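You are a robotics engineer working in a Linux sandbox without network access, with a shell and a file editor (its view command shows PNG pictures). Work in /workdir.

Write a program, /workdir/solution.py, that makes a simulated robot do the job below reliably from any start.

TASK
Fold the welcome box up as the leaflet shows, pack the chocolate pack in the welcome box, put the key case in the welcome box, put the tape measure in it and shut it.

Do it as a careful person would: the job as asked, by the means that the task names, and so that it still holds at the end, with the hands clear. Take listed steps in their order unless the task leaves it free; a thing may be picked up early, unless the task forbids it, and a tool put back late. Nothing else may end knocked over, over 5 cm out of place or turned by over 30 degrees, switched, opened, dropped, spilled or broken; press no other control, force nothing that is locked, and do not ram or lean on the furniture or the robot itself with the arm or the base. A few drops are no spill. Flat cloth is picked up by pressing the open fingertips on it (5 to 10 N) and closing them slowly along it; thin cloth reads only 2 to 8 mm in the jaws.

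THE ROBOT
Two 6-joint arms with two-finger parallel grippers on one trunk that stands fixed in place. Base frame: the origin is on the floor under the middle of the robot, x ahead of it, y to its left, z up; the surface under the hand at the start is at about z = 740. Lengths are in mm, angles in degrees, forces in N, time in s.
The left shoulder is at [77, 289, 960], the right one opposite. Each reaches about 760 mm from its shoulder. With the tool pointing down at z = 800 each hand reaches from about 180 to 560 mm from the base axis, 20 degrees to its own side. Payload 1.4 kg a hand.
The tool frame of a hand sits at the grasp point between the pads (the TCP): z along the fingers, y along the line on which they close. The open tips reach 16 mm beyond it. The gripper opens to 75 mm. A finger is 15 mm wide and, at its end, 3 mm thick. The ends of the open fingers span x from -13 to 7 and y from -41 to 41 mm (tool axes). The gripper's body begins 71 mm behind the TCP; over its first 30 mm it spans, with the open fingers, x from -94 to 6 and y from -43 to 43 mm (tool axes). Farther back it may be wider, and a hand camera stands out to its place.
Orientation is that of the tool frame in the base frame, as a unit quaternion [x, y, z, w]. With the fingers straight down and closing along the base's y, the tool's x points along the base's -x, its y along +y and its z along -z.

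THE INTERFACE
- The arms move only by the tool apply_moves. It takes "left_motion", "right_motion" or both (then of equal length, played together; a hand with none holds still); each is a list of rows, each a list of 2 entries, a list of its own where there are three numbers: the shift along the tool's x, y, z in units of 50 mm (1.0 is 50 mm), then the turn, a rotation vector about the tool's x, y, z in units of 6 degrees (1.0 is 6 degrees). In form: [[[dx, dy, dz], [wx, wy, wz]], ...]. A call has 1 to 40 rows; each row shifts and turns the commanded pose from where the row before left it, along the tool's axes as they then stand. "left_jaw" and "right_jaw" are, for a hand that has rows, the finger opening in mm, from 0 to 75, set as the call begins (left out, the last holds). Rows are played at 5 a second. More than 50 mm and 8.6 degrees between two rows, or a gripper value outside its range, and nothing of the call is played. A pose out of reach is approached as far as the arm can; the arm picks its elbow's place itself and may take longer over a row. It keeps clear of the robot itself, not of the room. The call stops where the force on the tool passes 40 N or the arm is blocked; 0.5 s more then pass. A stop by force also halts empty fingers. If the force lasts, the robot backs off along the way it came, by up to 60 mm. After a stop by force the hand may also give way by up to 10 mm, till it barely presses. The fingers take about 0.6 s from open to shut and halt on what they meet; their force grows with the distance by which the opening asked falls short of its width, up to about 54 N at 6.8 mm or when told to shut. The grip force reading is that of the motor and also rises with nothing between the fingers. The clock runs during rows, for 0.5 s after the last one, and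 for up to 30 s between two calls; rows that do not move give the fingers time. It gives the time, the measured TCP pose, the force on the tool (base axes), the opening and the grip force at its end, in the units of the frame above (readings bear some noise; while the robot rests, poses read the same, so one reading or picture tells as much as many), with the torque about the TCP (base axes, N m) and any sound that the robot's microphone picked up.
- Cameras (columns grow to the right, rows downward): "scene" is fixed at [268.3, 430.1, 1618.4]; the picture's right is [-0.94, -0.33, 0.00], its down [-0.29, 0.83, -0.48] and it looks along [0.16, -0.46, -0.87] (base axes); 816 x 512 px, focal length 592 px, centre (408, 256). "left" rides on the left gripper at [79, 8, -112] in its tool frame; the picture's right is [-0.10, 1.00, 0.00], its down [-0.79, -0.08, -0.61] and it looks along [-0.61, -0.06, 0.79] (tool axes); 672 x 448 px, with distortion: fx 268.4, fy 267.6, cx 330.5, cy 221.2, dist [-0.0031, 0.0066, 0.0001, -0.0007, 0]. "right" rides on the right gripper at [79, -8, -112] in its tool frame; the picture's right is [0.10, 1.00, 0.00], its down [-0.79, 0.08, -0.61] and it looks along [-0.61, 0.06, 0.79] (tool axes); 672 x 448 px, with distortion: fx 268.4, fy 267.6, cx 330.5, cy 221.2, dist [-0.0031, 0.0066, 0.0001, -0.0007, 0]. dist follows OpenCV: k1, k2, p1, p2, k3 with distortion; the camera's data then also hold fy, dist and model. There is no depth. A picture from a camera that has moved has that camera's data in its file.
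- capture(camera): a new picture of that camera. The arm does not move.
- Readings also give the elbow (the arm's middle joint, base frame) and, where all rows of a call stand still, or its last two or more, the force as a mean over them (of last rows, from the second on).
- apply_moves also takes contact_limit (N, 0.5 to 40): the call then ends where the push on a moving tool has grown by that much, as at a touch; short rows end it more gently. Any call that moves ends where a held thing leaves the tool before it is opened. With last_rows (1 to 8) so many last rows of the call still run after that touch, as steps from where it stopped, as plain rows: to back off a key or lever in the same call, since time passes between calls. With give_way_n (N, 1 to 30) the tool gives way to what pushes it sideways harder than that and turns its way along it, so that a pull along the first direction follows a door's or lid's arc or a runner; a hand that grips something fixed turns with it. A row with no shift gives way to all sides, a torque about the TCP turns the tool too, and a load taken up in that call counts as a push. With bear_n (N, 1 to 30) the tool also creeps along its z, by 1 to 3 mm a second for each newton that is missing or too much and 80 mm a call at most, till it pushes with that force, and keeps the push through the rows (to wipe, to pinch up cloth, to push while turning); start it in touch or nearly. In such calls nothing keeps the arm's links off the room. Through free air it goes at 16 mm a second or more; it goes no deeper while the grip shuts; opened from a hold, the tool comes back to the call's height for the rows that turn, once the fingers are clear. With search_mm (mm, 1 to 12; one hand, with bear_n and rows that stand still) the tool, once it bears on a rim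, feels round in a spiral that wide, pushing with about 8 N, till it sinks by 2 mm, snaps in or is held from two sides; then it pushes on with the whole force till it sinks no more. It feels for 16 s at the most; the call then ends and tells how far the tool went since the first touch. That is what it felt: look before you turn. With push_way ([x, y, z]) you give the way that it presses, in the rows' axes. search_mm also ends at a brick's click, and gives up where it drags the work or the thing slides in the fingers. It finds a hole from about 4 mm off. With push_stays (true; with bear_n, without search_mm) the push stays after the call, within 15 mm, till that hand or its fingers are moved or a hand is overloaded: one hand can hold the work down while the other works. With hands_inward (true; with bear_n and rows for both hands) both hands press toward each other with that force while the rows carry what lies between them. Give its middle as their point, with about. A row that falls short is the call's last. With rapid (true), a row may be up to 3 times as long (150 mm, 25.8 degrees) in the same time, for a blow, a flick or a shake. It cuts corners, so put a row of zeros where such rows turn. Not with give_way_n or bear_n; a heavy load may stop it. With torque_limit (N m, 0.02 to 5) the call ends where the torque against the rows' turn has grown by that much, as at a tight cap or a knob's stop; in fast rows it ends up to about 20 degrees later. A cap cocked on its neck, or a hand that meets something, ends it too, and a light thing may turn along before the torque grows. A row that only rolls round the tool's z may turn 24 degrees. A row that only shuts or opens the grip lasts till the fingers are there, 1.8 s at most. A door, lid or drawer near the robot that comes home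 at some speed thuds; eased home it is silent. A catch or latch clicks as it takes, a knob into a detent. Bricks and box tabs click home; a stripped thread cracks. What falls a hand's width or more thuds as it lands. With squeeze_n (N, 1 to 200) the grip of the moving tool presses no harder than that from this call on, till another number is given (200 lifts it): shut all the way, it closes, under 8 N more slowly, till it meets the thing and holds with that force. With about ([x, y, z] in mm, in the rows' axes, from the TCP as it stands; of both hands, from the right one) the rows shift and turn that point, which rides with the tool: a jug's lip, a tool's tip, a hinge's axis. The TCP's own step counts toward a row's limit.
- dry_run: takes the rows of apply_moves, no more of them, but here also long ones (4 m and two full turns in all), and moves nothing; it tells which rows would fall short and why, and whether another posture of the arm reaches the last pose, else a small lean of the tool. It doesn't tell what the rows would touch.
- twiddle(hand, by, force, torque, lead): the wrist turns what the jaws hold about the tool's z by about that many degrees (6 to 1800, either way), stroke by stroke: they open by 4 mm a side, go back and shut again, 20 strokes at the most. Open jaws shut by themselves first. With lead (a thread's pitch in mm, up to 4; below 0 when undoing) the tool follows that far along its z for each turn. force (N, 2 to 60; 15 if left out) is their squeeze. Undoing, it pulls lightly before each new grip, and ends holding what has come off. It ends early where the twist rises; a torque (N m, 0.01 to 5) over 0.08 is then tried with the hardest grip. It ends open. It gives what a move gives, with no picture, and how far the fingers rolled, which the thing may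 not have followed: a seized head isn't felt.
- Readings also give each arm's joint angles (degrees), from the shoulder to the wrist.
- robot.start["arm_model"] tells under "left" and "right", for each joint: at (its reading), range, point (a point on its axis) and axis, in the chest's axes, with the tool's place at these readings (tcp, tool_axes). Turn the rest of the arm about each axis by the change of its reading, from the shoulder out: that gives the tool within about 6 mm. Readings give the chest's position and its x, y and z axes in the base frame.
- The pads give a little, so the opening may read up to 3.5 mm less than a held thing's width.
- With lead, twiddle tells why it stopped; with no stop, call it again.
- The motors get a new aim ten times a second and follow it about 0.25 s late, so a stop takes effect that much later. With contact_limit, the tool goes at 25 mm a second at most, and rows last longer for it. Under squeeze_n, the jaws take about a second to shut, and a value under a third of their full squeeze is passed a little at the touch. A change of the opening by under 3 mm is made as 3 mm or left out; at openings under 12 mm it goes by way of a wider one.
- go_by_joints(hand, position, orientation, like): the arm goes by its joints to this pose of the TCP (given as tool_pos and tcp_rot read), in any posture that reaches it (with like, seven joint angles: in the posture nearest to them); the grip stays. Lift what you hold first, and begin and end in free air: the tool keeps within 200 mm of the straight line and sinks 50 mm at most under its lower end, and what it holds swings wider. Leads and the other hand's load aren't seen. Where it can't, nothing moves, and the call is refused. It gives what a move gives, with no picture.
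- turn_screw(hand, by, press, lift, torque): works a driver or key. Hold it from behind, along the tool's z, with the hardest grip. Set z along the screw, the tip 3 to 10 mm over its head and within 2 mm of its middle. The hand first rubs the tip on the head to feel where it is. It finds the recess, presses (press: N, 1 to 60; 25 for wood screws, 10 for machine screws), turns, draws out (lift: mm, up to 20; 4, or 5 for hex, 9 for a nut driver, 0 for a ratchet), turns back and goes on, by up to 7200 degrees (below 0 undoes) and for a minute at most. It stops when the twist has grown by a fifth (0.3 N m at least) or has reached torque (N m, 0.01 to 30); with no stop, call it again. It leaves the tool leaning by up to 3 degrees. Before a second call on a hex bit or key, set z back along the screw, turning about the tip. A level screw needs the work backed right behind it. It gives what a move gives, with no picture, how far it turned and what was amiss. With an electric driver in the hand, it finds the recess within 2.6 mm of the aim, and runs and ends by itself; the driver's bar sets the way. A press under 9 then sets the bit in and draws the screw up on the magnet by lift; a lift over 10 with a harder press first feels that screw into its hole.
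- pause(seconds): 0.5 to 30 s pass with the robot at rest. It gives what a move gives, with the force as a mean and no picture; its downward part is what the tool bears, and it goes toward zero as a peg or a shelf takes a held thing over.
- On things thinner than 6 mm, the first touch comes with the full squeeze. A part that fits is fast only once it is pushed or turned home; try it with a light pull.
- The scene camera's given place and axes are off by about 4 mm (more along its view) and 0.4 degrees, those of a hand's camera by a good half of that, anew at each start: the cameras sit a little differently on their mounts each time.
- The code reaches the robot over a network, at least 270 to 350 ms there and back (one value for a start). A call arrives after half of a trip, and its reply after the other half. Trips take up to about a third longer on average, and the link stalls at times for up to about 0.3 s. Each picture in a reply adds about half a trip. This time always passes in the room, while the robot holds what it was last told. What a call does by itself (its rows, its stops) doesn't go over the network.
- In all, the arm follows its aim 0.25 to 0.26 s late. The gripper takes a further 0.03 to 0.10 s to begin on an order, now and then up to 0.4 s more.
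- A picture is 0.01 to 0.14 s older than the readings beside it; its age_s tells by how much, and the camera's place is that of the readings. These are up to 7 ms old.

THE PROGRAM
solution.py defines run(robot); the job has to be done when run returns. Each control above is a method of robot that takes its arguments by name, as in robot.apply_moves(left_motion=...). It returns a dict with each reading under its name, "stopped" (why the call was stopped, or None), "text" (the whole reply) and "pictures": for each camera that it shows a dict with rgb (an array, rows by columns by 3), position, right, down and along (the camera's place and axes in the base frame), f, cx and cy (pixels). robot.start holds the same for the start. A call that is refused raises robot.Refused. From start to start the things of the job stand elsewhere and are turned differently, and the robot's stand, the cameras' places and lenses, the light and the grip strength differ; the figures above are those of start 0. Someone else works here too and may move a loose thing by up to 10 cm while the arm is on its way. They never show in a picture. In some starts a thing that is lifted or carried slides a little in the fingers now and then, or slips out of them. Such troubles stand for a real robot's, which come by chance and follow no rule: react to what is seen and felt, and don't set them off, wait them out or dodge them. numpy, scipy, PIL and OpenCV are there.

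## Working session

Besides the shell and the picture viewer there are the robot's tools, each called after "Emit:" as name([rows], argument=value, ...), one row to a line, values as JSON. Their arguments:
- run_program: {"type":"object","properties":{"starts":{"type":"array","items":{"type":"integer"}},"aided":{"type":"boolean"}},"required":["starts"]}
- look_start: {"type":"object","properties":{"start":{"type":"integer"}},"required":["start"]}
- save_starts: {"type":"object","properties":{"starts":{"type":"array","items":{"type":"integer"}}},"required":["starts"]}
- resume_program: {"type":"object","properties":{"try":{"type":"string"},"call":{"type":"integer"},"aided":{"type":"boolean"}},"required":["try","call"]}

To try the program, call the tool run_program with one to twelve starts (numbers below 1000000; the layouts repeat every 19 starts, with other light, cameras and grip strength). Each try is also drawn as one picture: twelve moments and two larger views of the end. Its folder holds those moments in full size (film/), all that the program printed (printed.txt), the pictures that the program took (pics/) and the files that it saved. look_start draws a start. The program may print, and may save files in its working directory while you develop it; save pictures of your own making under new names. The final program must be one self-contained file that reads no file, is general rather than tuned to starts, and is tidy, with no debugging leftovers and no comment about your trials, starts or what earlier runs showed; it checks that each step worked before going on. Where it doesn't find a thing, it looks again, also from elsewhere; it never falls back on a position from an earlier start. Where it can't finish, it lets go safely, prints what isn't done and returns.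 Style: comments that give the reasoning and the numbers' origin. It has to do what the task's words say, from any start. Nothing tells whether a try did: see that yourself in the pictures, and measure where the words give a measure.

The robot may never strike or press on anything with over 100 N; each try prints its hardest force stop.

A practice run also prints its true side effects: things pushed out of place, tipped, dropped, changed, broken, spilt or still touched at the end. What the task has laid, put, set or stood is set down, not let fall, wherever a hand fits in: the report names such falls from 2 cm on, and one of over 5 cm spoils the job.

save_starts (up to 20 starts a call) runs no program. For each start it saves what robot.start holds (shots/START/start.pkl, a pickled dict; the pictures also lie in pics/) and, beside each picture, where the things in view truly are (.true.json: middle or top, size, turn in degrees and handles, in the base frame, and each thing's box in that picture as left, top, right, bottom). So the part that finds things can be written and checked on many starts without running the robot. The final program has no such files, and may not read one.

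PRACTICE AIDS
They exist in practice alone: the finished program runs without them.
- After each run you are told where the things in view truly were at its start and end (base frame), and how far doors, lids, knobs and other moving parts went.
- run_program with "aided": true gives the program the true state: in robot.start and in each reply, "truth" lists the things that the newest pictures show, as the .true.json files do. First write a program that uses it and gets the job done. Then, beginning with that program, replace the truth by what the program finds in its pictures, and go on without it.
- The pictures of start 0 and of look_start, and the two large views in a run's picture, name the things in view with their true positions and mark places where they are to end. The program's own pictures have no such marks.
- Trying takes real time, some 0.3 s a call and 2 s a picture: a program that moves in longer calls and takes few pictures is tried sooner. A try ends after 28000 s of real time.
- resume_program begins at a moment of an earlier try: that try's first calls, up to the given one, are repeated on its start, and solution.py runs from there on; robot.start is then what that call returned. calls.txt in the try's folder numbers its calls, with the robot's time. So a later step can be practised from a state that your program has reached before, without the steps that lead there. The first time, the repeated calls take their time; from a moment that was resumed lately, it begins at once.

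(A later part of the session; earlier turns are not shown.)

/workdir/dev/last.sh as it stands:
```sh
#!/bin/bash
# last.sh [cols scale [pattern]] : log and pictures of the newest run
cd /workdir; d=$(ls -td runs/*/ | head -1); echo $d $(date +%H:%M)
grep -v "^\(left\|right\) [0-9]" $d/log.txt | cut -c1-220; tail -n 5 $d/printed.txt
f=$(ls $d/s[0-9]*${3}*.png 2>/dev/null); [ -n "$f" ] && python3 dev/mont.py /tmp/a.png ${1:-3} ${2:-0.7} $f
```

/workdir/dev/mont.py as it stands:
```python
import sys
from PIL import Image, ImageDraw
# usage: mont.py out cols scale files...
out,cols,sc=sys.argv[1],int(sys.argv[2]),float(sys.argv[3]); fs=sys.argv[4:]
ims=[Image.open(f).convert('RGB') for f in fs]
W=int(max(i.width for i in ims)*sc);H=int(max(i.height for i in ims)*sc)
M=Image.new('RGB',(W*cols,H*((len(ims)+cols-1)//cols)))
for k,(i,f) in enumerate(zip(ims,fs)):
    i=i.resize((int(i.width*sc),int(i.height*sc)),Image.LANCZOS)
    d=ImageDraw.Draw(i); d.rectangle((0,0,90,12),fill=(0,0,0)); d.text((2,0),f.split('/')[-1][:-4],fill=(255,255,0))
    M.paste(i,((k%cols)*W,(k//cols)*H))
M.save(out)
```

Emit:
resume_program(try="039_start2", call=227, aided=true)

```text
start 2: the program crashed; ended at 449 s after 20 calls; force stops 0; side effects: welcome box is still touched; picture: runs/042_start2/film.png
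truly, at the start (base frame, mm): welcome box middle [370.0, 42.0, 741.0], turned -98.0 degrees; chocolate pack middle [313.0, -299.0, 748.0], turned 97.0 degrees; welcome box inside top [373.0, 42.0, 743.0], turned -98.0 degrees; key case middle [379.0, 376.0, 748.0], turned -167.0 degrees; tape measure middle [575.0, 325.0, 748.0], turned -155.0 degrees; welcome box left wall top middle [394.0, 216.0, 741.0], turned to 0.0 degrees (shut 90.0, open 0.0); welcome box left inner wall middle [399.0, 253.0, 741.0], turned to 0.0 degrees (shut 90.0, open 0.0); welcome box left outer wall middle [389.0, 179.0, 741.0], turned to -0.0 degrees (shut 90.0, open 0.0); welcome box left front ear middle [296.0, 180.0, 741.0], turned to -0.0 degrees (shut 90.0, open 0.0); welcome box left back ear middle [478.0, 155.0, 741.0], turned to 0.0 degrees (shut 90.0, open 0.0); welcome box right front ear middle [261.0, -70.0, 741.0], turned to -0.0 degrees (shut 90.0, open 0.0); welcome box right outer wall middle [350.0, -95.0, 741.0], turned to -0.0 degrees (shut 90.0, open 0.0); welcome box right wall top middle [345.0, -132.0, 741.0], turned to 0.0 degrees (shut 90.0, open 0.0); welcome box right inner wall middle [340.0, -169.0, 741.0], turned to 0.0 degrees (shut 90.0, open 0.0); welcome box front wall middle [277.0, 55.0, 741.0], turned to 0.0 degrees (shut 90.0, open 0.0); welcome box left lid wing middle [570.0, 133.0, 741.0], turned to 0.0 degrees (shut 90.0, open 0.0)
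truly, at the end (base frame, mm): welcome box middle [395.0, 11.0, 741.0], turned -77.0 degrees; chocolate pack middle [313.0, -299.0, 748.0], turned 97.0 degrees; welcome box right inner wall middle [417.0, -83.0, 777.0], turned to 95.8 degrees (shut 90.0, open 0.0); welcome box right front ear middle [385.0, -94.0, 776.0], turned to 89.5 degrees (shut 90.0, open 0.0); welcome box right outer wall middle [418.0, -90.0, 776.0], turned to 89.6 degrees (shut 90.0, open 0.0); welcome box left inner wall middle [346.0, 219.0, 742.0], turned to -0.3 degrees (shut 90.0, open 0.0); welcome box right wall top middle [418.0, -86.0, 811.0], turned to 83.5 degrees (shut 90.0, open 0.0); welcome box left wall top middle [355.0, 183.0, 742.0], turned to -0.4 degrees (shut 90.0, open 0.0); welcome box front wall middle [336.0, -2.0, 776.0], turned to 87.8 degrees (shut 90.0, open 0.0); welcome box back wall middle [454.0, 25.0, 776.0], turned to 87.7 degrees (shut 90.0, open 0.0); welcome box left outer wall middle [363.0, 146.0, 742.0], turned to 0.7 degrees (shut 90.0, open 0.0); welcome box left back ear middle [405.0, 128.0, 776.0], turned to 64.6 degrees (shut 90.0, open 0.0); welcome box left front ear middle [339.0, 102.0, 776.0], turned to 87.0 degrees (shut 90.0, open 0.0); welcome box right lid wing middle [483.0, -89.0, 868.0], turned to 0.4 degrees (shut 90.0, open 0.0); welcome box lid middle [456.0, 26.0, 868.0], turned to 1.2 degrees (shut 90.0, open 0.0); welcome box left lid wing middle [429.0, 140.0, 868.0], turned to 1.0 degrees (shut 90.0, open 0.0)
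truly, parts that move: welcome box left wall top turns from 90 (shut) to 0 (open) degrees: 0 at the start, -0.4 to 11.5 on the way, -0.4 at the end; welcome box left inner wall turns from 90 (shut) to 0 (open) degrees: 0 at the start, -0.3 to 11.5 on the way, -0.3 at the end; welcome box left outer wall turns from 90 (shut) to 0 (open) degrees: -0 at the start, -0 to 1.5 on the way, 0.7 at the end; welcome box left front ear turns from 90 (shut) to 0 (open) degrees: -0 at the start, -0 to 87 on the way, 87 at the end; welcome box left back ear turns from 90 (shut) to 0 (open) degrees: 0 at the start, 0 to 64.6 on the way, 64.6 at the end; welcome box right front ear turns from 90 (shut) to 0 (open) degrees: -0 at the start, -0 to 89.6 on the way, 89.5 at the end; welcome box right outer wall turns from 90 (shut) to 0 (open) degrees: -0 at the start, -0 to 89.7 on the way, 89.6 at the end; welcome box right wall top turns from 90 (shut) to 0 (open) degrees: 0 at the start, 0 to 83.5 on the way, 83.5 at the end
Traceback (most recent call last):
  File "solution.py", line 965, in run
    t,R=pinch_edge(rig,a,103,142.5,7,12)
    ^^^
TypeError: cannot unpack non-iterable NoneType object
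```

```bash
cd /workdir; dev/last.sh 1 1 | sed 's/Rfe=.*Ri=[0-9]*//' | grep -v "left outer"
```

```text
runs/042_start2/ 22:22
   #234 ['heard: click, click']
#234 press L (5,251,107) d(0,0,0) F(0.0,0.0,0.0) R (19,-100,11) d(-9,0,-8) F(-1.1,-0.7,-16.7) | F=83 B=86 lid=1 Lw=1  box 395,11,742 y13 t0
#239 hold L (4,251,107) d(0,0,-0) F(0.0,0.0,0.0) R (-11,-60,0) d(-6,-2,-5) F(-0.5,-0.5,-16.0) | F=88 B=88 lid=1 Lfe=87 Lw=1  box 395,11,741 y13 t0
#244 thrust L (-1,226,4) d(-1,-2,2) F(0.3,-6.4,1.0) | F=88 B=88 Lfe=87 Lbe=65  box 395,11,741 y13 t0
#245 lifted L (-1,222,39) d(-1,-3,2) F(0.3,-6.4,0.8) | F=88 B=88 Lfe=87 Lbe=65 Lo=2 Lt=12 Li=12  box 395,11,741 y13 t0
#246 under L (-4,206,49) d(-4,-4,4) F(0.5,-0.1,0.2) | F=88 B=88 Lfe=87 Lbe=65 Lo=1 Lw=1  box 395,11,741 y13 t0
#247 pinch 0.0 L (1,216,39) d(1,-5,7) F(-0.3,1.4,1.0) | F=88 B=88 Lfe=87 Lbe=65 Lo=1  box 395,11,741 y13 t0
  File "solution.py", line 965, in run
    t,R=pinch_edge(rig,a,103,142.5,7,12)
    ^^^
TypeError: cannot unpack non-iterable NoneType object
```

```bash
cd /workdir && ls && ls dev dev/p runs | head -150 && wc -l dev/p/*.py dev/*.py
```

```text
__pycache__
dev
pics
runs
shots
solution.py
start0
dev:
arc.py
build.sh
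clear.py
dbg.py
dry.py
e1.py
e10.py
e11.py
e12.py
e13.py
e14.py
e15.py
e16.py
e17.py
e18.py
e19.py
e2.py
e20.py
e3.py
e4.py
e5.py
e6.py
e7.py
e8.py
e9.py
kin.py
last.sh
lib0.py
mont.py
p
rect.py
t1.py
t10.py
t11.py
t12.py
t13.py
t14.py
t15.py
t2.py
t3.py
t4.py
t5.py
t6.py
t7.py
t8.py
t9.py
vis0.py

dev/p:
10_geom.py
20_arm.py
30_blank.py
40_vision.py
45_fingers.py
50_rig.py
60_survey.py
70_slide.py
75_across.py

runs:
002_start2
003_start17
004_start2
004_start7
005_start6
006_start6
007_start6
008_start6
009_start6
010_start6
011_start6
012_start6
013_start6
014_start6
015_start6
016_start2
017_start2
018_start2
019_start2
020_start2
021_start2
022_start2
023_start2
024_start2
025_start2
026_start2
027_start2
028_start2
029_start2
030_start2
031_start2
032_start2
033_start2
034_start2
035_start2
036_start2
037_start2
038_start2
039_start2
040_start2
041_start2
042_start2
    90 dev/p/10_geom.py
   116 dev/p/20_arm.py
    72 dev/p/30_blank.py
   126 dev/p/40_vision.py
    29 dev/p/45_fingers.py
   232 dev/p/50_rig.py
    48 dev/p/60_survey.py
    51 dev/p/70_slide.py
    63 dev/p/75_across.py
    63 dev/arc.py
    64 dev/clear.py
    60 dev/dbg.py
    33 dev/dry.py
    19 dev/e1.py
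    16 dev/e10.py
    46 dev/e11.py
    39 dev/e12.py
    42 dev/e13.py
    48 dev/e14.py
    66 dev/e15.py
    73 dev/e16.py
    81 dev/e17.py
    77 dev/e18.py
    81 dev/e19.py
    19 dev/e2.py
   103 dev/e20.py
    28 dev/e3.py
     9 dev/e4.py
    25 dev/e5.py
    16 dev/e6.py
     6 dev/e7.py
    17 dev/e8.py
    28 dev/e9.py
    26 dev/kin.py
    35 dev/lib0.py
    12 dev/mont.py
    21 dev/rect.py
    12 dev/t1.py
    11 dev/t10.py
    10 dev/t11.py
    30 dev/t12.py
    16 dev/t13.py
    16 dev/t14.py
    15 dev/t15.py
    10 dev/t2.py
    19 dev/t3.py
    17 dev/t4.py
    23 dev/t5.py
    18 dev/t6.py
     7 dev/t7.py
    20 dev/t8.py
    12 dev/t9.py
    42 dev/vis0.py
  2258 total
```

```bash
cd /workdir && cat dev/p/10_geom.py dev/p/20_arm.py dev/p/30_blank.py
```

```text
import re

import cv2
import numpy as np
from scipy import ndimage
from scipy.optimize import least_squares
from scipy.spatial.transform import Rotation

HANDS = ("left", "right")
SIDE = {"left": 1, "right": -1}
OTHER = {"left": "right", "right": "left"}
TABLE = 740.0   # height of the table; the calibration ties both arms to this plane
CARD = 2.7      # thickness of the card
TIP = np.array([-0.5, 0.0, 15.5])   # the middle of the shut fingertips' end, in the tool frame
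UP = np.array([0.0, 0.0, 1.0])


class GiveUp(Exception):
    """A step could not be done; the text says what is left undone."""


# ---------------------------------------------------------------- poses as 4 x 4 matrices

def pose(position=(0, 0, 0), rotation=None):
    T = np.eye(4)
    T[:3, 3] = position
    if rotation is not None:
        T[:3, :3] = rotation
    return T


def turn(vector):
    """The rotation matrix of a rotation vector in degrees."""
    v = np.radians(np.asarray(vector, float))
    angle = np.sqrt(v @ v)
    if angle < 1e-12:
        return np.eye(3)
    x, y, z = v / angle
    K = np.array([[0, -z, y], [z, 0, -x], [-y, x, 0]])
    return np.eye(3) + np.sin(angle) * K + (1 - np.cos(angle)) * K @ K


def turn_of(R):
    """The rotation vector, in degrees, of a rotation matrix."""
    return np.degrees(cv2.Rodrigues(np.ascontiguousarray(R))[0].ravel()) if np.trace(R) < 2.9 else \
        np.degrees(np.array([R[2, 1] - R[1, 2], R[0, 2] - R[2, 0], R[1, 0] - R[0, 1]]) * (9 - np.trace(R)) / 12)


def inv(T):
    return pose(-T[:3, :3].T @ T[:3, 3], T[:3, :3].T)


def carry(T, points):
    return np.asarray(points, float) @ T[:3, :3].T + T[:3, 3]


def small(six):
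    """A pose from three shifts and a rotation vector."""
    return pose(six[:3], turn(six[3:]))


def gap(A, B):
    """B as seen from A, as three shifts and a rotation vector."""
    D = inv(A) @ B
    return np.r_[D[:3, 3], turn_of(D[:3, :3])]


def between(A, B, t):
    return A @ small(t * gap(A, B))


def unit(v):
    v = np.asarray(v, float)
    return v / np.linalg.norm(v)


def sind(angle):
    return np.sin(np.radians(angle))


def cosd(angle):
    return np.cos(np.radians(angle))


DOWN = np.diag([-1.0, 1.0, -1.0])


def attitude(yaw=0.0, pitch=0.0, roll=0.0):
    """A hand that faces `yaw`, its fingers swung from straight down by `pitch` to its front and `roll` to its left."""
    return turn([0, 0, yaw]) @ turn([roll, 0, 0]) @ turn([0, -pitch, 0]) @ DOWN


# ---------------------------------------------------------------- the arms and their hidden errors

JOINTS = [0, 1, 3, 4, 5, 6]     # the third of the seven listed joints is a fixed dummy
# What a joint lags behind its aim through friction (degrees), as measured in free moves.
JOINT_LAG = np.array([0.08, 0.40, 0.40, 0.28, 0.24, 0.22])
# How far a joint gives per N m (degrees); the readings' torque against the lag shows 80 and 10 N m per radian.
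JOINT_GIVE = np.degrees(1 / np.array([80, 80, 80, 10, 10, 10]))
# Spread of an arm's hidden errors: joint zeros, mount of the arm, mount of the hand, sag per N m.
ARM_SPREAD = np.r_[[1.2, 2.5, 2.5, 2.5, 1.5, 2.5], [5] * 3, [0.7] * 3, [2] * 3, [0.5] * 3, [0.01, 0.15, 0.2, 0.6, 0.6, 0.6]]
ARM_STATES = len(ARM_SPREAD)


class Arm:
    """Kinematics of one arm. `errors` turn what the motors read into where the hand truly is."""

    def __init__(self, model, chest):
        self.zero = np.array(model["at"])[JOINTS]
        self.limits = np.array(model["range"])[JOINTS]
        self.points = carry(chest, np.array(model["point"])[JOINTS])
        self.axes = np.array([unit(chest[:3, :3] @ a) for a in np.array(model["axis"])[JOINTS]])
        self.tool = chest @ pose(model["tcp"], Rotation.from_matrix(np.array(model["tool_axes"]).T).as_matrix())

    def forward(self, q):
        """The tool's pose and each joint's point and axis."""
        R, t, points, axes = np.eye(3), np.zeros(3), [], []
        for point, axis, angle in zip(self.points, self.axes, q - self.zero):
            points.append(R @ point + t)
            axes.append(R @ axis)
            step = turn(axis * angle)
            t, R = t + R @ (point - step @ point), R @ step
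        return pose(t, R) @ self.tool, np.array(points), np.array(axes)

    def inverse(self, T, q):
        """Joint angles for a pose, starting from q, and their distance from the nearest stop (below 0: out of reach)."""
        q = np.array(q, float)
        for _ in range(40):
            now, points, axes = self.forward(q)
            miss = np.r_[T[:3, 3] - now[:3, 3], 200 * np.radians(turn_of(T[:3, :3] @ now[:3, :3].T))]
            if miss @ miss < 4e-4:
                return q, min((q - self.limits[:, 0]).min(), (self.limits[:, 1] - q).min())
            J = np.vstack([np.cross(axes, now[:3, 3] - points).T, 200 * axes.T])
            step = np.degrees(np.linalg.solve(J.T @ J + 4 * np.eye(6), J.T @ miss))
            q += step * min(1, 20 / abs(step).max())
            q[5] = (q[5] + 180) % 360 - 180
        return q, -99.0

    def giving(self, q):
        """How far the command must lead each joint (degrees) per newton that the fingertips push along x, y and z."""
        T, points, axes = self.forward(q)
        return JOINT_GIVE[:, None] * np.cross(axes, carry(T, TIP) - points) / 1000

    def weight(self, q):
        """Rough torque of the arm's own weight at each joint (N m), from guessed link masses."""
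        T, p, axes = self.forward(q)
        masses = np.array([0, 1.4, 1.0, 0.45, 0.4, 0.7])
        middles = np.array([p[0], (p[1] + p[2]) / 2, (p[2] + p[3]) / 2, p[4], p[5], 0.8 * p[5] + 0.2 * T[:3, 3]])
        levers = np.array([masses[i:] @ (middles[i:] - p[i]) for i in range(6)])
        return (np.cross(levers, [0, 0, -9.81e-3]) * axes).sum(1)

    def mount(self, errors):
        return pose(self.points[0]) @ small(errors[6:12]) @ pose(-self.points[0])

    def true_pose(self, q, errors, weight=None):
        weight = self.weight(q) if weight is None else weight
        return self.mount(errors) @ self.forward(q + errors[:6] + errors[18:] * weight)[0] @ small(errors[12:18])

    def aim(self, T, q, errors):
        """The motor angles that truly bring the hand to T, and their distance from the stops."""
        bent, reach = self.inverse(inv(self.mount(errors)) @ T @ inv(small(errors[12:18])), q + errors[:6])
        q = bent - errors[:6]
        q = q - errors[18:] * self.weight(q)
        return q, -99.0 if reach == -99.0 else min((q - self.limits[:, 0]).min(), (self.limits[:, 1] - q).min())


class Belief:
    """A Kalman filter over both arms' hidden errors, the scene camera's error and the box's place."""

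    PART = {"left": slice(0, ARM_STATES), "right": slice(ARM_STATES, 2 * ARM_STATES),
            "scene": slice(2 * ARM_STATES, 2 * ARM_STATES + 6), "box": slice(2 * ARM_STATES + 6, 2 * ARM_STATES + 9)}

    def __init__(self):
        spread = np.r_[ARM_SPREAD, ARM_SPREAD, [4, 4, 6, 0.4, 0.4, 0.4], [30, 30, 10]]
        self.mean = np.zeros(len(spread))
        self.cov = np.diag(spread ** 2)

    def box(self, mean=None):
        """The box's frame: origin on the table under the middle of its floor, x to its back wall, y to its left."""
        x, y, yaw = (self.mean if mean is None else mean)[self.PART["box"]]
        return pose([x, y, TABLE], turn([0, 0, yaw]))

    def box_moved(self, shift, angle, to=None):
        """Forget the box's place by so many mm and degrees; `to` is where it is thought to be now."""
        part = self.PART["box"]
        self.cov[part, part] += np.diag([shift, shift, angle]) ** 2.0
        if to is not None:
            self.mean[part] = to

    def linear(self, predict, parts):
        """A predicted pose and how it changes with the states of the named parts."""
        T = predict(self.mean)
        H = np.zeros((6, len(self.mean)))
        for part in parts:
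            for i in range(self.PART[part].start, self.PART[part].stop):
                nudged = self.mean.copy()
                nudged[i] += 0.05
                H[:, i] = gap(T, predict(nudged)) / 0.05
        return T, H

    def learn(self, H, prior, change, posterior):
        """Take over a fit that moved a predicted pose by `change` and shrank its covariance to `posterior`."""
        gain = self.cov @ H.T @ np.linalg.inv(prior)
        self.mean = self.mean + gain @ change
        self.cov = self.cov - gain @ (prior - posterior) @ gain.T
        self.cov = (self.cov + self.cov.T) / 2


# ---------------------------------------------------------------- the box's panels

# Each panel of the blank: its parent, a point and the direction of its crease (turning about it folds the panel up),
# and its outline, all in the box's frame with the blank flat. Measured from rectified pictures and fitted to 0.3 mm.
# An outline point marked True begins a cut edge that shows against the table.
def _left_panels():
    return {
        "front ear": ("front", (0, 100), (1, 0), [(-62.5, 100, False), (-62.5, 154.7, True), (-110, 154.7, True),
                                                  (-122.7, 131, True), (-125.9, 100, False)]),
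        "back ear": ("back", (0, 100), (1, 0), [(125.9, 100, True), (122.7, 131, True), (110, 154.7, True),
                                                (62.5, 154.7, False), (62.5, 100, False)]),
        "outer": ("floor", (0, 103), (1, 0), [(60, 103, False), (60, 157, True), (60, 172.5, False), (-60, 172.5, True),
                                              (-60, 157, False), (-60, 103, False)]),
        "top": ("outer", (0, 172.5), (1, 0), [(56, 172.5, False), (56, 179.2, False), (-56, 179.2, False),
                                              (-56, 172.5, False)]),
        "inner": ("top", (0, 179.2), (1, 0), [(55.6, 179.2, True), (53, 245.5, True), (42, 245.5, False), (20, 245.5, True),
                                              (-20, 245.5, False), (-42, 245.5, True), (-53, 245.5, True),
                                              (-55.6, 179.2, False)]),
        "wing": ("lid", (0, 92.5), (1, 0), [(235.3, 92.5, True), (214.4, 152.1, True), (177.4, 152.1, True),
                                            (166, 143.4, True), (155, 134.6, True), (140.2, 119, True), (132.5, 104, False),
                                            (131, 92.5, False)]),
    }


PANELS = {
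    "floor": (None, None, None, [(59.3, -103, False), (59.3, 103, False), (-59.3, 103, False), (-59.3, -103, False)]),
    "front": ("floor", (-59.3, 0), (0, 1), [(-59.3, -100, False), (-59.3, 100, False), (-127.5, 100, True), (-127.5, 11, False),
                                            (-118, 5, False), (-118, -5, False), (-127.5, -11, True), (-127.5, -100, False)]),
    "back": ("floor", (59.3, 0), (0, -1), [(127.8, -100, False), (127.8, 100, False), (59.3, 100, False), (59.3, -100, False)]),
    "lid": ("back", (127.8, 0), (0, -1), [(241.5, -92.5, False), (241.5, 92.5, False), (127.8, 92.5, False),
                                          (127.8, -92.5, False)]),
    "tuck": ("lid", (241.5, 0), (0, -1), [(241.5, -87.6, True), (282.4, -87.6, True), (291, -86, True), (298, -81.4, True),
                                          (302.7, -74.4, True), (304.5, -66, True), (304.5, 66, True), (302.7, 74.4, True),
                                          (298, 81.4, True), (291, 86, True), (282.4, 87.6, True), (241.5, 87.6, False)]),
}
for _name, (_parent, _point, _axis, _line) in _left_panels().items():
    _own = _parent in ("outer", "top")
    PANELS["left " + _name] = ("left " * _own + _parent, _point, _axis, _line)
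    # Mirrored and run through backwards, so that every outline goes anticlockwise.
    PANELS["right " + _name] = ("right " * _own + _parent, (0, -_point[1]), (-1, 0),
                                [(x, -y, _line[i - 1][2]) for i, (x, y, _) in reversed(list(enumerate(_line)))])


def panel_poses(angles):
    """Where each panel lies in the box's frame when the creases stand at `angles` (degrees, 0 if not named)."""
    poses = {}
    for name, (parent, point, axis, _) in PANELS.items():
        if parent is None:
            poses[name] = np.eye(4)
        else:
            hinge = np.array([*point, CARD / 2])
            R = turn(np.array([*axis, 0.0]) * angles.get(name, 0.0))
            poses[name] = poses[parent] @ pose(hinge - R @ hinge, R)
    return poses


def edge_points(names, step=5.0, every=False):
    """Points on the panels' cut edges (on all edges with `every`), the outward direction at each and its panel."""
    points, outward, owners = [], [], []
    for name in names:
        line = PANELS[name][3]
        for a, b in zip(line, line[1:] + line[:1]):
            if a[2] or every:
                along = np.array([b[0] - a[0], b[1] - a[1], 0.0])
                count = max(1, int(np.linalg.norm(along) / step))
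                for t in (np.arange(count) + 0.5) / count:
                    points.append(np.array([a[0], a[1], CARD]) + t * along)
                    outward.append(unit([along[1], -along[0], 0]))
                    owners.append(name)
    return np.array(points), np.array(outward), np.array(owners)
```

```bash
cd /workdir && cat dev/p/45_fingers.py dev/p/50_rig.py
```

```text
def fit_fingers(picture):
    """How far a hand's camera sits from its nominal mount, from the outline of its open fingers; None if unclear."""
    mount = CAMERA_MOUNT[picture.name]
    ends = np.array([np.array([a, b]) * [1, side, 1] for a, b in FINGER_OUTLINE for side in (1, -1)])
    shares = np.linspace(0.15, 0.85, 8)[:, None, None]
    points = (ends[:, 0] + shares * (ends[:, 1] - ends[:, 0])).reshape(-1, 3)
    ahead = (ends[:, 0] + (shares + 0.05) * (ends[:, 1] - ends[:, 0])).reshape(-1, 3)

    def pixels(shift, places=points):
        return picture.pixels(carry(inv(pose(shift) @ mount), places))

    tangent = pixels(np.zeros(3), ahead) - pixels(np.zeros(3))
    across = tangent[:, ::-1] * [1, -1] / np.linalg.norm(tangent, axis=1, keepdims=True)
    offsets = np.arange(-32, 32.1, 0.25)
    colours = picture.sample(picture.rgb, pixels(np.zeros(3))[:, None] + offsets[None, :, None] * across[:, None])
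    sharp = np.linalg.norm(np.gradient(colours, axis=1), axis=2)
    sharp /= sharp.max(1, keepdims=True) + 2
    # Search the mount's tolerance for the shift that lays the most outline on sharp edges: coarse, then fine.
    shift, rows = np.zeros(3), np.arange(len(points))
    for step in (1.0, 0.25, 0.06):
        grid = np.stack(np.meshgrid(*[np.arange(-7, 8) * step] * 3), -1).reshape(-1, 3)
        base = ((pixels(shift) - pixels(np.zeros(3))) * across).sum(1)
        J = np.stack([((pixels(shift + e) - pixels(shift)) * across).sum(1) for e in np.eye(3)])
        index = np.clip(np.round((base + grid @ J + 32) * 4).astype(int), 0, len(offsets) - 1)
        score = ndimage.gaussian_filter1d(sharp, 4 * step + 1, axis=1)[rows, index].mean(1)
        shift = shift + grid[score.argmax()]
    return shift if score.max() > 0.45 else None


# ---------------------------------------------------------------- moving the hands by their true poses

ROW_TIME = 0.2


def tip_at(point, rotation, on_tool=TIP):
    """The tool pose that puts a point of the tool on `point`."""
    return pose(np.asarray(point, float) - rotation @ on_tool, rotation)


class Rig:
    """Both arms and the cameras. Poses are true ones; the hidden errors and the joints' friction are made up for."""

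    def __init__(self, robot):
        self.robot, self.reply = robot, robot.start
        axes = Rotation.from_matrix(np.array(self.reply["chest axes"]).T).as_matrix()
        self.arms = {h: Arm(self.reply["arm_model"][h], pose(self.reply["chest position"], axes)) for h in HANDS}
        self.belief = Belief()
        self.camera = dict(CAMERA_MOUNT)
        self.wanted, self.lead, self.command, self.goal, self.push = {}, {}, {}, {}, {}
        self.clicks, self.astray = 0, True
        self.regain()

    def errors(self, hand, mean=None):
        return (self.belief.mean if mean is None else mean)[Belief.PART[hand]]

    def read_pose(self, hand):
        return pose(self.reply[hand + "_tool_pos"], Rotation.from_quat(self.reply[hand + "_tcp_rot"]).as_matrix())

    def joints(self, hand, read=None):
        """Motor angles, from the tool's pose because that reads finer than the angles do."""
        listed = np.array(self.reply[hand + "_joint angles"])[JOINTS]
        return self.arms[hand].inverse(self.read_pose(hand) if read is None else read, listed)[0]

    def where(self, hand):
        return self.arms[hand].true_pose(self.joints(hand), self.errors(hand))

    def force(self, hand):
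        return np.array(self.reply[hand + "_force"], float)

    def width(self, hand):
        return self.reply[hand + "_grip_width"]

    def take_over(self, hand):
        """Rows are steps from the commanded pose, which no reading tells: set it to where the hand is."""
        try:
            self.reply = self.robot.go_by_joints(hand=hand, position=list(self.reply[hand + "_tool_pos"]),
                                                 orientation=list(self.reply[hand + "_tcp_rot"]),
                                                 like=list(self.reply[hand + "_joint angles"]))
        except self.robot.Refused:
            pass
        self.rest(hand)

    def rest(self, hand):
        self.command[hand], self.wanted[hand] = self.read_pose(hand), self.joints(hand)
        self.lead[hand], self.goal[hand], self.push[hand] = np.zeros(6), self.where(hand), np.zeros(3)

    def tip(self, hand):
        return carry(self.where(hand), TIP)

    def load(self, hand):
        """The force that the fingertips put on what they touch, from how far the joints lag their command."""
        q = self.joints(hand)
        lag = self.arms[hand].inverse(self.command[hand], q)[0] - q - self.lead[hand]
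        return np.linalg.lstsq(self.arms[hand].giving(q) / JOINT_LAG[:, None], lag / JOINT_LAG, rcond=None)[0]

    def reach(self, hand, poses):
        """The least distance of any joint from its stop over these poses (degrees; below 0: out of reach)."""
        q, least = self.wanted[hand], np.inf
        for T in poses:
            q, room = self.arms[hand].aim(T, q, self.errors(hand))
            least = min(least, room)
            if room < 0:
                break
        return least

    def eased(self, hand, T, room=6.0):
        """The pose with its tips swung away from the shoulder just far enough to keep every joint `room` from its stop."""
        tip = carry(T, TIP)
        axis = unit(np.cross(tip - self.arms[hand].points[0], UP))
        for angle in range(0, 61, 4):
            swung = tip_at(tip, turn(angle * axis) @ T[:3, :3])
            if self.reach(hand, [swung]) > room:
                return swung
        return T

    def _aim(self, hand, q):
        """The pose to command for motor angles q: they need a lead for the joints' friction and for the push."""
        arm = self.arms[hand]
        self.wanted[hand] = q
        return arm.forward(q + self.lead[hand] + arm.giving(q) @ self.push[hand])[0]

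    def _play(self, aims, jaws, holding=False, **options):
        """Play lists of commanded poses. Gives False if a force, or the loss of what a hand is `holding`, stopped them."""
        count = max(len(a) for a in aims.values())
        moving, stops = {*aims, *jaws}, 0
        aims = {h: aims.get(h, [self.command[h]] * count) for h in HANDS}
        done = 0
        while done < count:
            rows, ends = {h: [] for h in HANDS}, []
            while done + len(ends) < count and len(rows["left"]) < 32:
                starts, goals = dict(self.command), {h: aims[h][done + len(ends)] for h in HANDS}
                gaps = np.array([gap(starts[h], goals[h]) for h in HANDS])
                # A row may shift by 50 mm and turn by 8.6 degrees.
                parts = int(max(np.linalg.norm(gaps[:, :3], axis=1).max() / 45, np.linalg.norm(gaps[:, 3:], axis=1).max() / 8)) + 1
                for hand in HANDS:
                    for part in range(parts):
                        T = between(starts[hand], goals[hand], (part + 1) / parts)
                        step, self.command[hand] = gap(self.command[hand], T), T
                        rows[hand].append([(step[:3] / 50).tolist(), (step[3:] / 6).tolist()])
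                ends.append(len(rows["left"]))
            self.hear(self.robot.apply_moves(**{h + "_motion": rows[h] for h in moving},
                                             **{h + "_jaw": float(w) for h, w in jaws.items()}, **options))
            stopped = self.reply["stopped"]
            if "out of reach" in self.reply["text"]:
                self.astray = True
                raise GiveUp("an arm fell short of its pose")
            if not stopped:
                done += len(ends)
                continue
            # Any stop sets both commands to the measured poses. Card that slides between the fingers is taken for
            # a thing lost; that is no reason to end the move.
            self.astray, stops = True, stops + 1
            row = re.search(r"row (\d+)", stopped)
            if "left the tool" not in stopped or holding or stops > 6:
                for hand in HANDS:
                    self.rest(hand)
                return False
            self.command, moving = {h: self.read_pose(h) for h in HANDS}, set(HANDS)
            done += min(np.searchsorted(ends, int(row.group(1))), len(ends) - 1) if row else len(ends) - 1
        return True

    def hear(self, reply):
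        self.reply = reply
        self.clicks += str(reply.get("heard")).count("click")

    def wait(self, seconds):
        self.hear(self.robot.pause(seconds=seconds))

    def regain(self):
        """With both hands in free air, make the commanded poses known again after a stop."""
        if self.astray:
            for hand in HANDS:
                self.take_over(hand)
            self.astray = False

    def move(self, paths, speed=120.0, jaws=None, wait=0, push=None, **options):
        """Take each hand through its poses (lists of equal length, passed together) at `speed` mm/s.

        `push` gives the force that a hand's tips are to exert, for the last pose or for each; it lasts until it is changed.
        Gives False if the call was stopped."""
        jaws, push = jaws or {}, push or {}
        paths = {h: [self.goal[h]] + (list(p) if isinstance(p, list) else [p]) for h, p in paths.items()}
        legs = max([len(p) for p in paths.values()], default=2 if push else 0)
        paths.update({h: [self.goal[h]] * legs for h in push if h not in paths})
        forces = {}
        for hand in paths:
            asked = np.array(push.get(hand, self.push[hand]), float)
            forces[hand] = np.linspace(self.push[hand], asked, legs) if asked.ndim == 1 else np.vstack([self.push[hand], asked])
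        dense = {h: [] for h in paths}
        for leg in range(1, legs):
            gaps = np.array([gap(p[leg - 1], p[leg]) for p in paths.values()])
            shift, angle = np.linalg.norm(gaps[:, :3], axis=1).max(), np.linalg.norm(gaps[:, 3:], axis=1).max()
            rise = max(np.linalg.norm(f[leg] - f[leg - 1]) for f in forces.values())
            # A turn counts as 3 mm a degree. A row may turn 8.6 degrees at most, and each newton turns it by up to 1.5.
            count = int(np.ceil(max(max(shift, 3 * angle) / (speed * ROW_TIME), (angle + 1.5 * rise) / 6.5, 1e-6)))
            for hand, path in paths.items():
                f = forces[hand]
                dense[hand] += [(between(path[leg - 1], path[leg], t), f[leg - 1] + t * (f[leg] - f[leg - 1]))
                                for t in np.arange(1, count + 1) / count]
        angles = {}
        for hand, stations in dense.items():
            q, angles[hand] = self.wanted[hand], []
            for T, _ in stations:
                q, room = self.arms[hand].aim(T, q, self.errors(hand))
                if room < 0.5:
                    raise GiveUp(f"the {hand} hand cannot reach {np.round(T[:3, 3])} (joints {np.round(q)})")
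                angles[hand].append(q)
        aims = {}
        for hand, qs in angles.items():
            aims[hand] = []
            for q, (_, force) in zip(qs, dense[hand]):
                self.lead[hand] = np.clip(self.lead[hand] + 3 * (q - self.wanted[hand]), -JOINT_LAG, JOINT_LAG)
                self.push[hand] = force
                aims[hand].append(self._aim(hand, q))
            self.goal[hand] = paths[hand][-1]
        aims = {h: aims.get(h) or [self.command[h]] for h in {*aims, *jaws}}
        count = max(len(a) for a in aims.values()) + wait
        return self._play({h: (a + a[-1:] * count)[:count] for h, a in aims.items()}, jaws, **options)

    def settle(self, *hands, within=0.8):
        """Nudge free hands until the readings put them on their goals."""
        for _ in range(3):
            off = [h for h in hands if np.linalg.norm(gap(self.goal[h], self.where(h))[:3]) > within]
            if not off:
                return
            aims = {}
            for hand in off:
                q = self.arms[hand].aim(self.goal[hand], self.wanted[hand], self.errors(hand))[0]
                miss, lead = q - self.joints(hand), self.lead[hand]
                # A joint that must turn back first has to cross its friction band.
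                back = (miss * lead < 0) & (abs(miss) > 0.08)
                self.lead[hand] = np.clip(np.where(back, 0.7 * np.sign(miss) * JOINT_LAG, lead + 0.8 * miss), -1.5, 1.5)
                aims[hand] = [self._aim(hand, q)]
            self._play(aims, {})

    def look(self, name):
        return Picture(name, self.robot.capture(camera=name)["pictures"][name])

    def viewpoint(self, picture):
        """A function from the filter's state to the true pose of the camera that took a picture."""
        if picture.name == "scene":
            return lambda mean: picture.given @ small(mean[Belief.PART["scene"]])
        hand, arm = picture.name, self.arms[picture.name]
        q = self.joints(hand, picture.given @ inv(CAMERA_MOUNT[hand]))
        weight = arm.weight(q)
        return lambda mean: arm.true_pose(q, self.errors(hand, mean), weight) @ self.camera[hand]

    def sight_blank(self, picture, panels=PANELS):
        """Learn from the edges of panels that lie flat. Gives the number of edge points that fit."""
        camera = self.viewpoint(picture)
        T, H = self.belief.linear(lambda mean: inv(self.belief.box(mean)) @ camera(mean), [picture.name, "box"])
        # Play in the joints shifts a hand's camera by about 0.7 mm and 0.15 degrees from picture to picture.
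        play = [0.01] * 6 if picture.name == "scene" else [0.7] * 3 + [0.15] * 3
        prior = H @ self.belief.cov @ H.T + np.diag(play) ** 2
        change, cov, count = fit_flat_edges(picture, T, prior, *edge_points(panels)[:2])
        if count >= 25:
            self.belief.learn(H, prior, change, cov)
        self.last_fit = change
        return count
```

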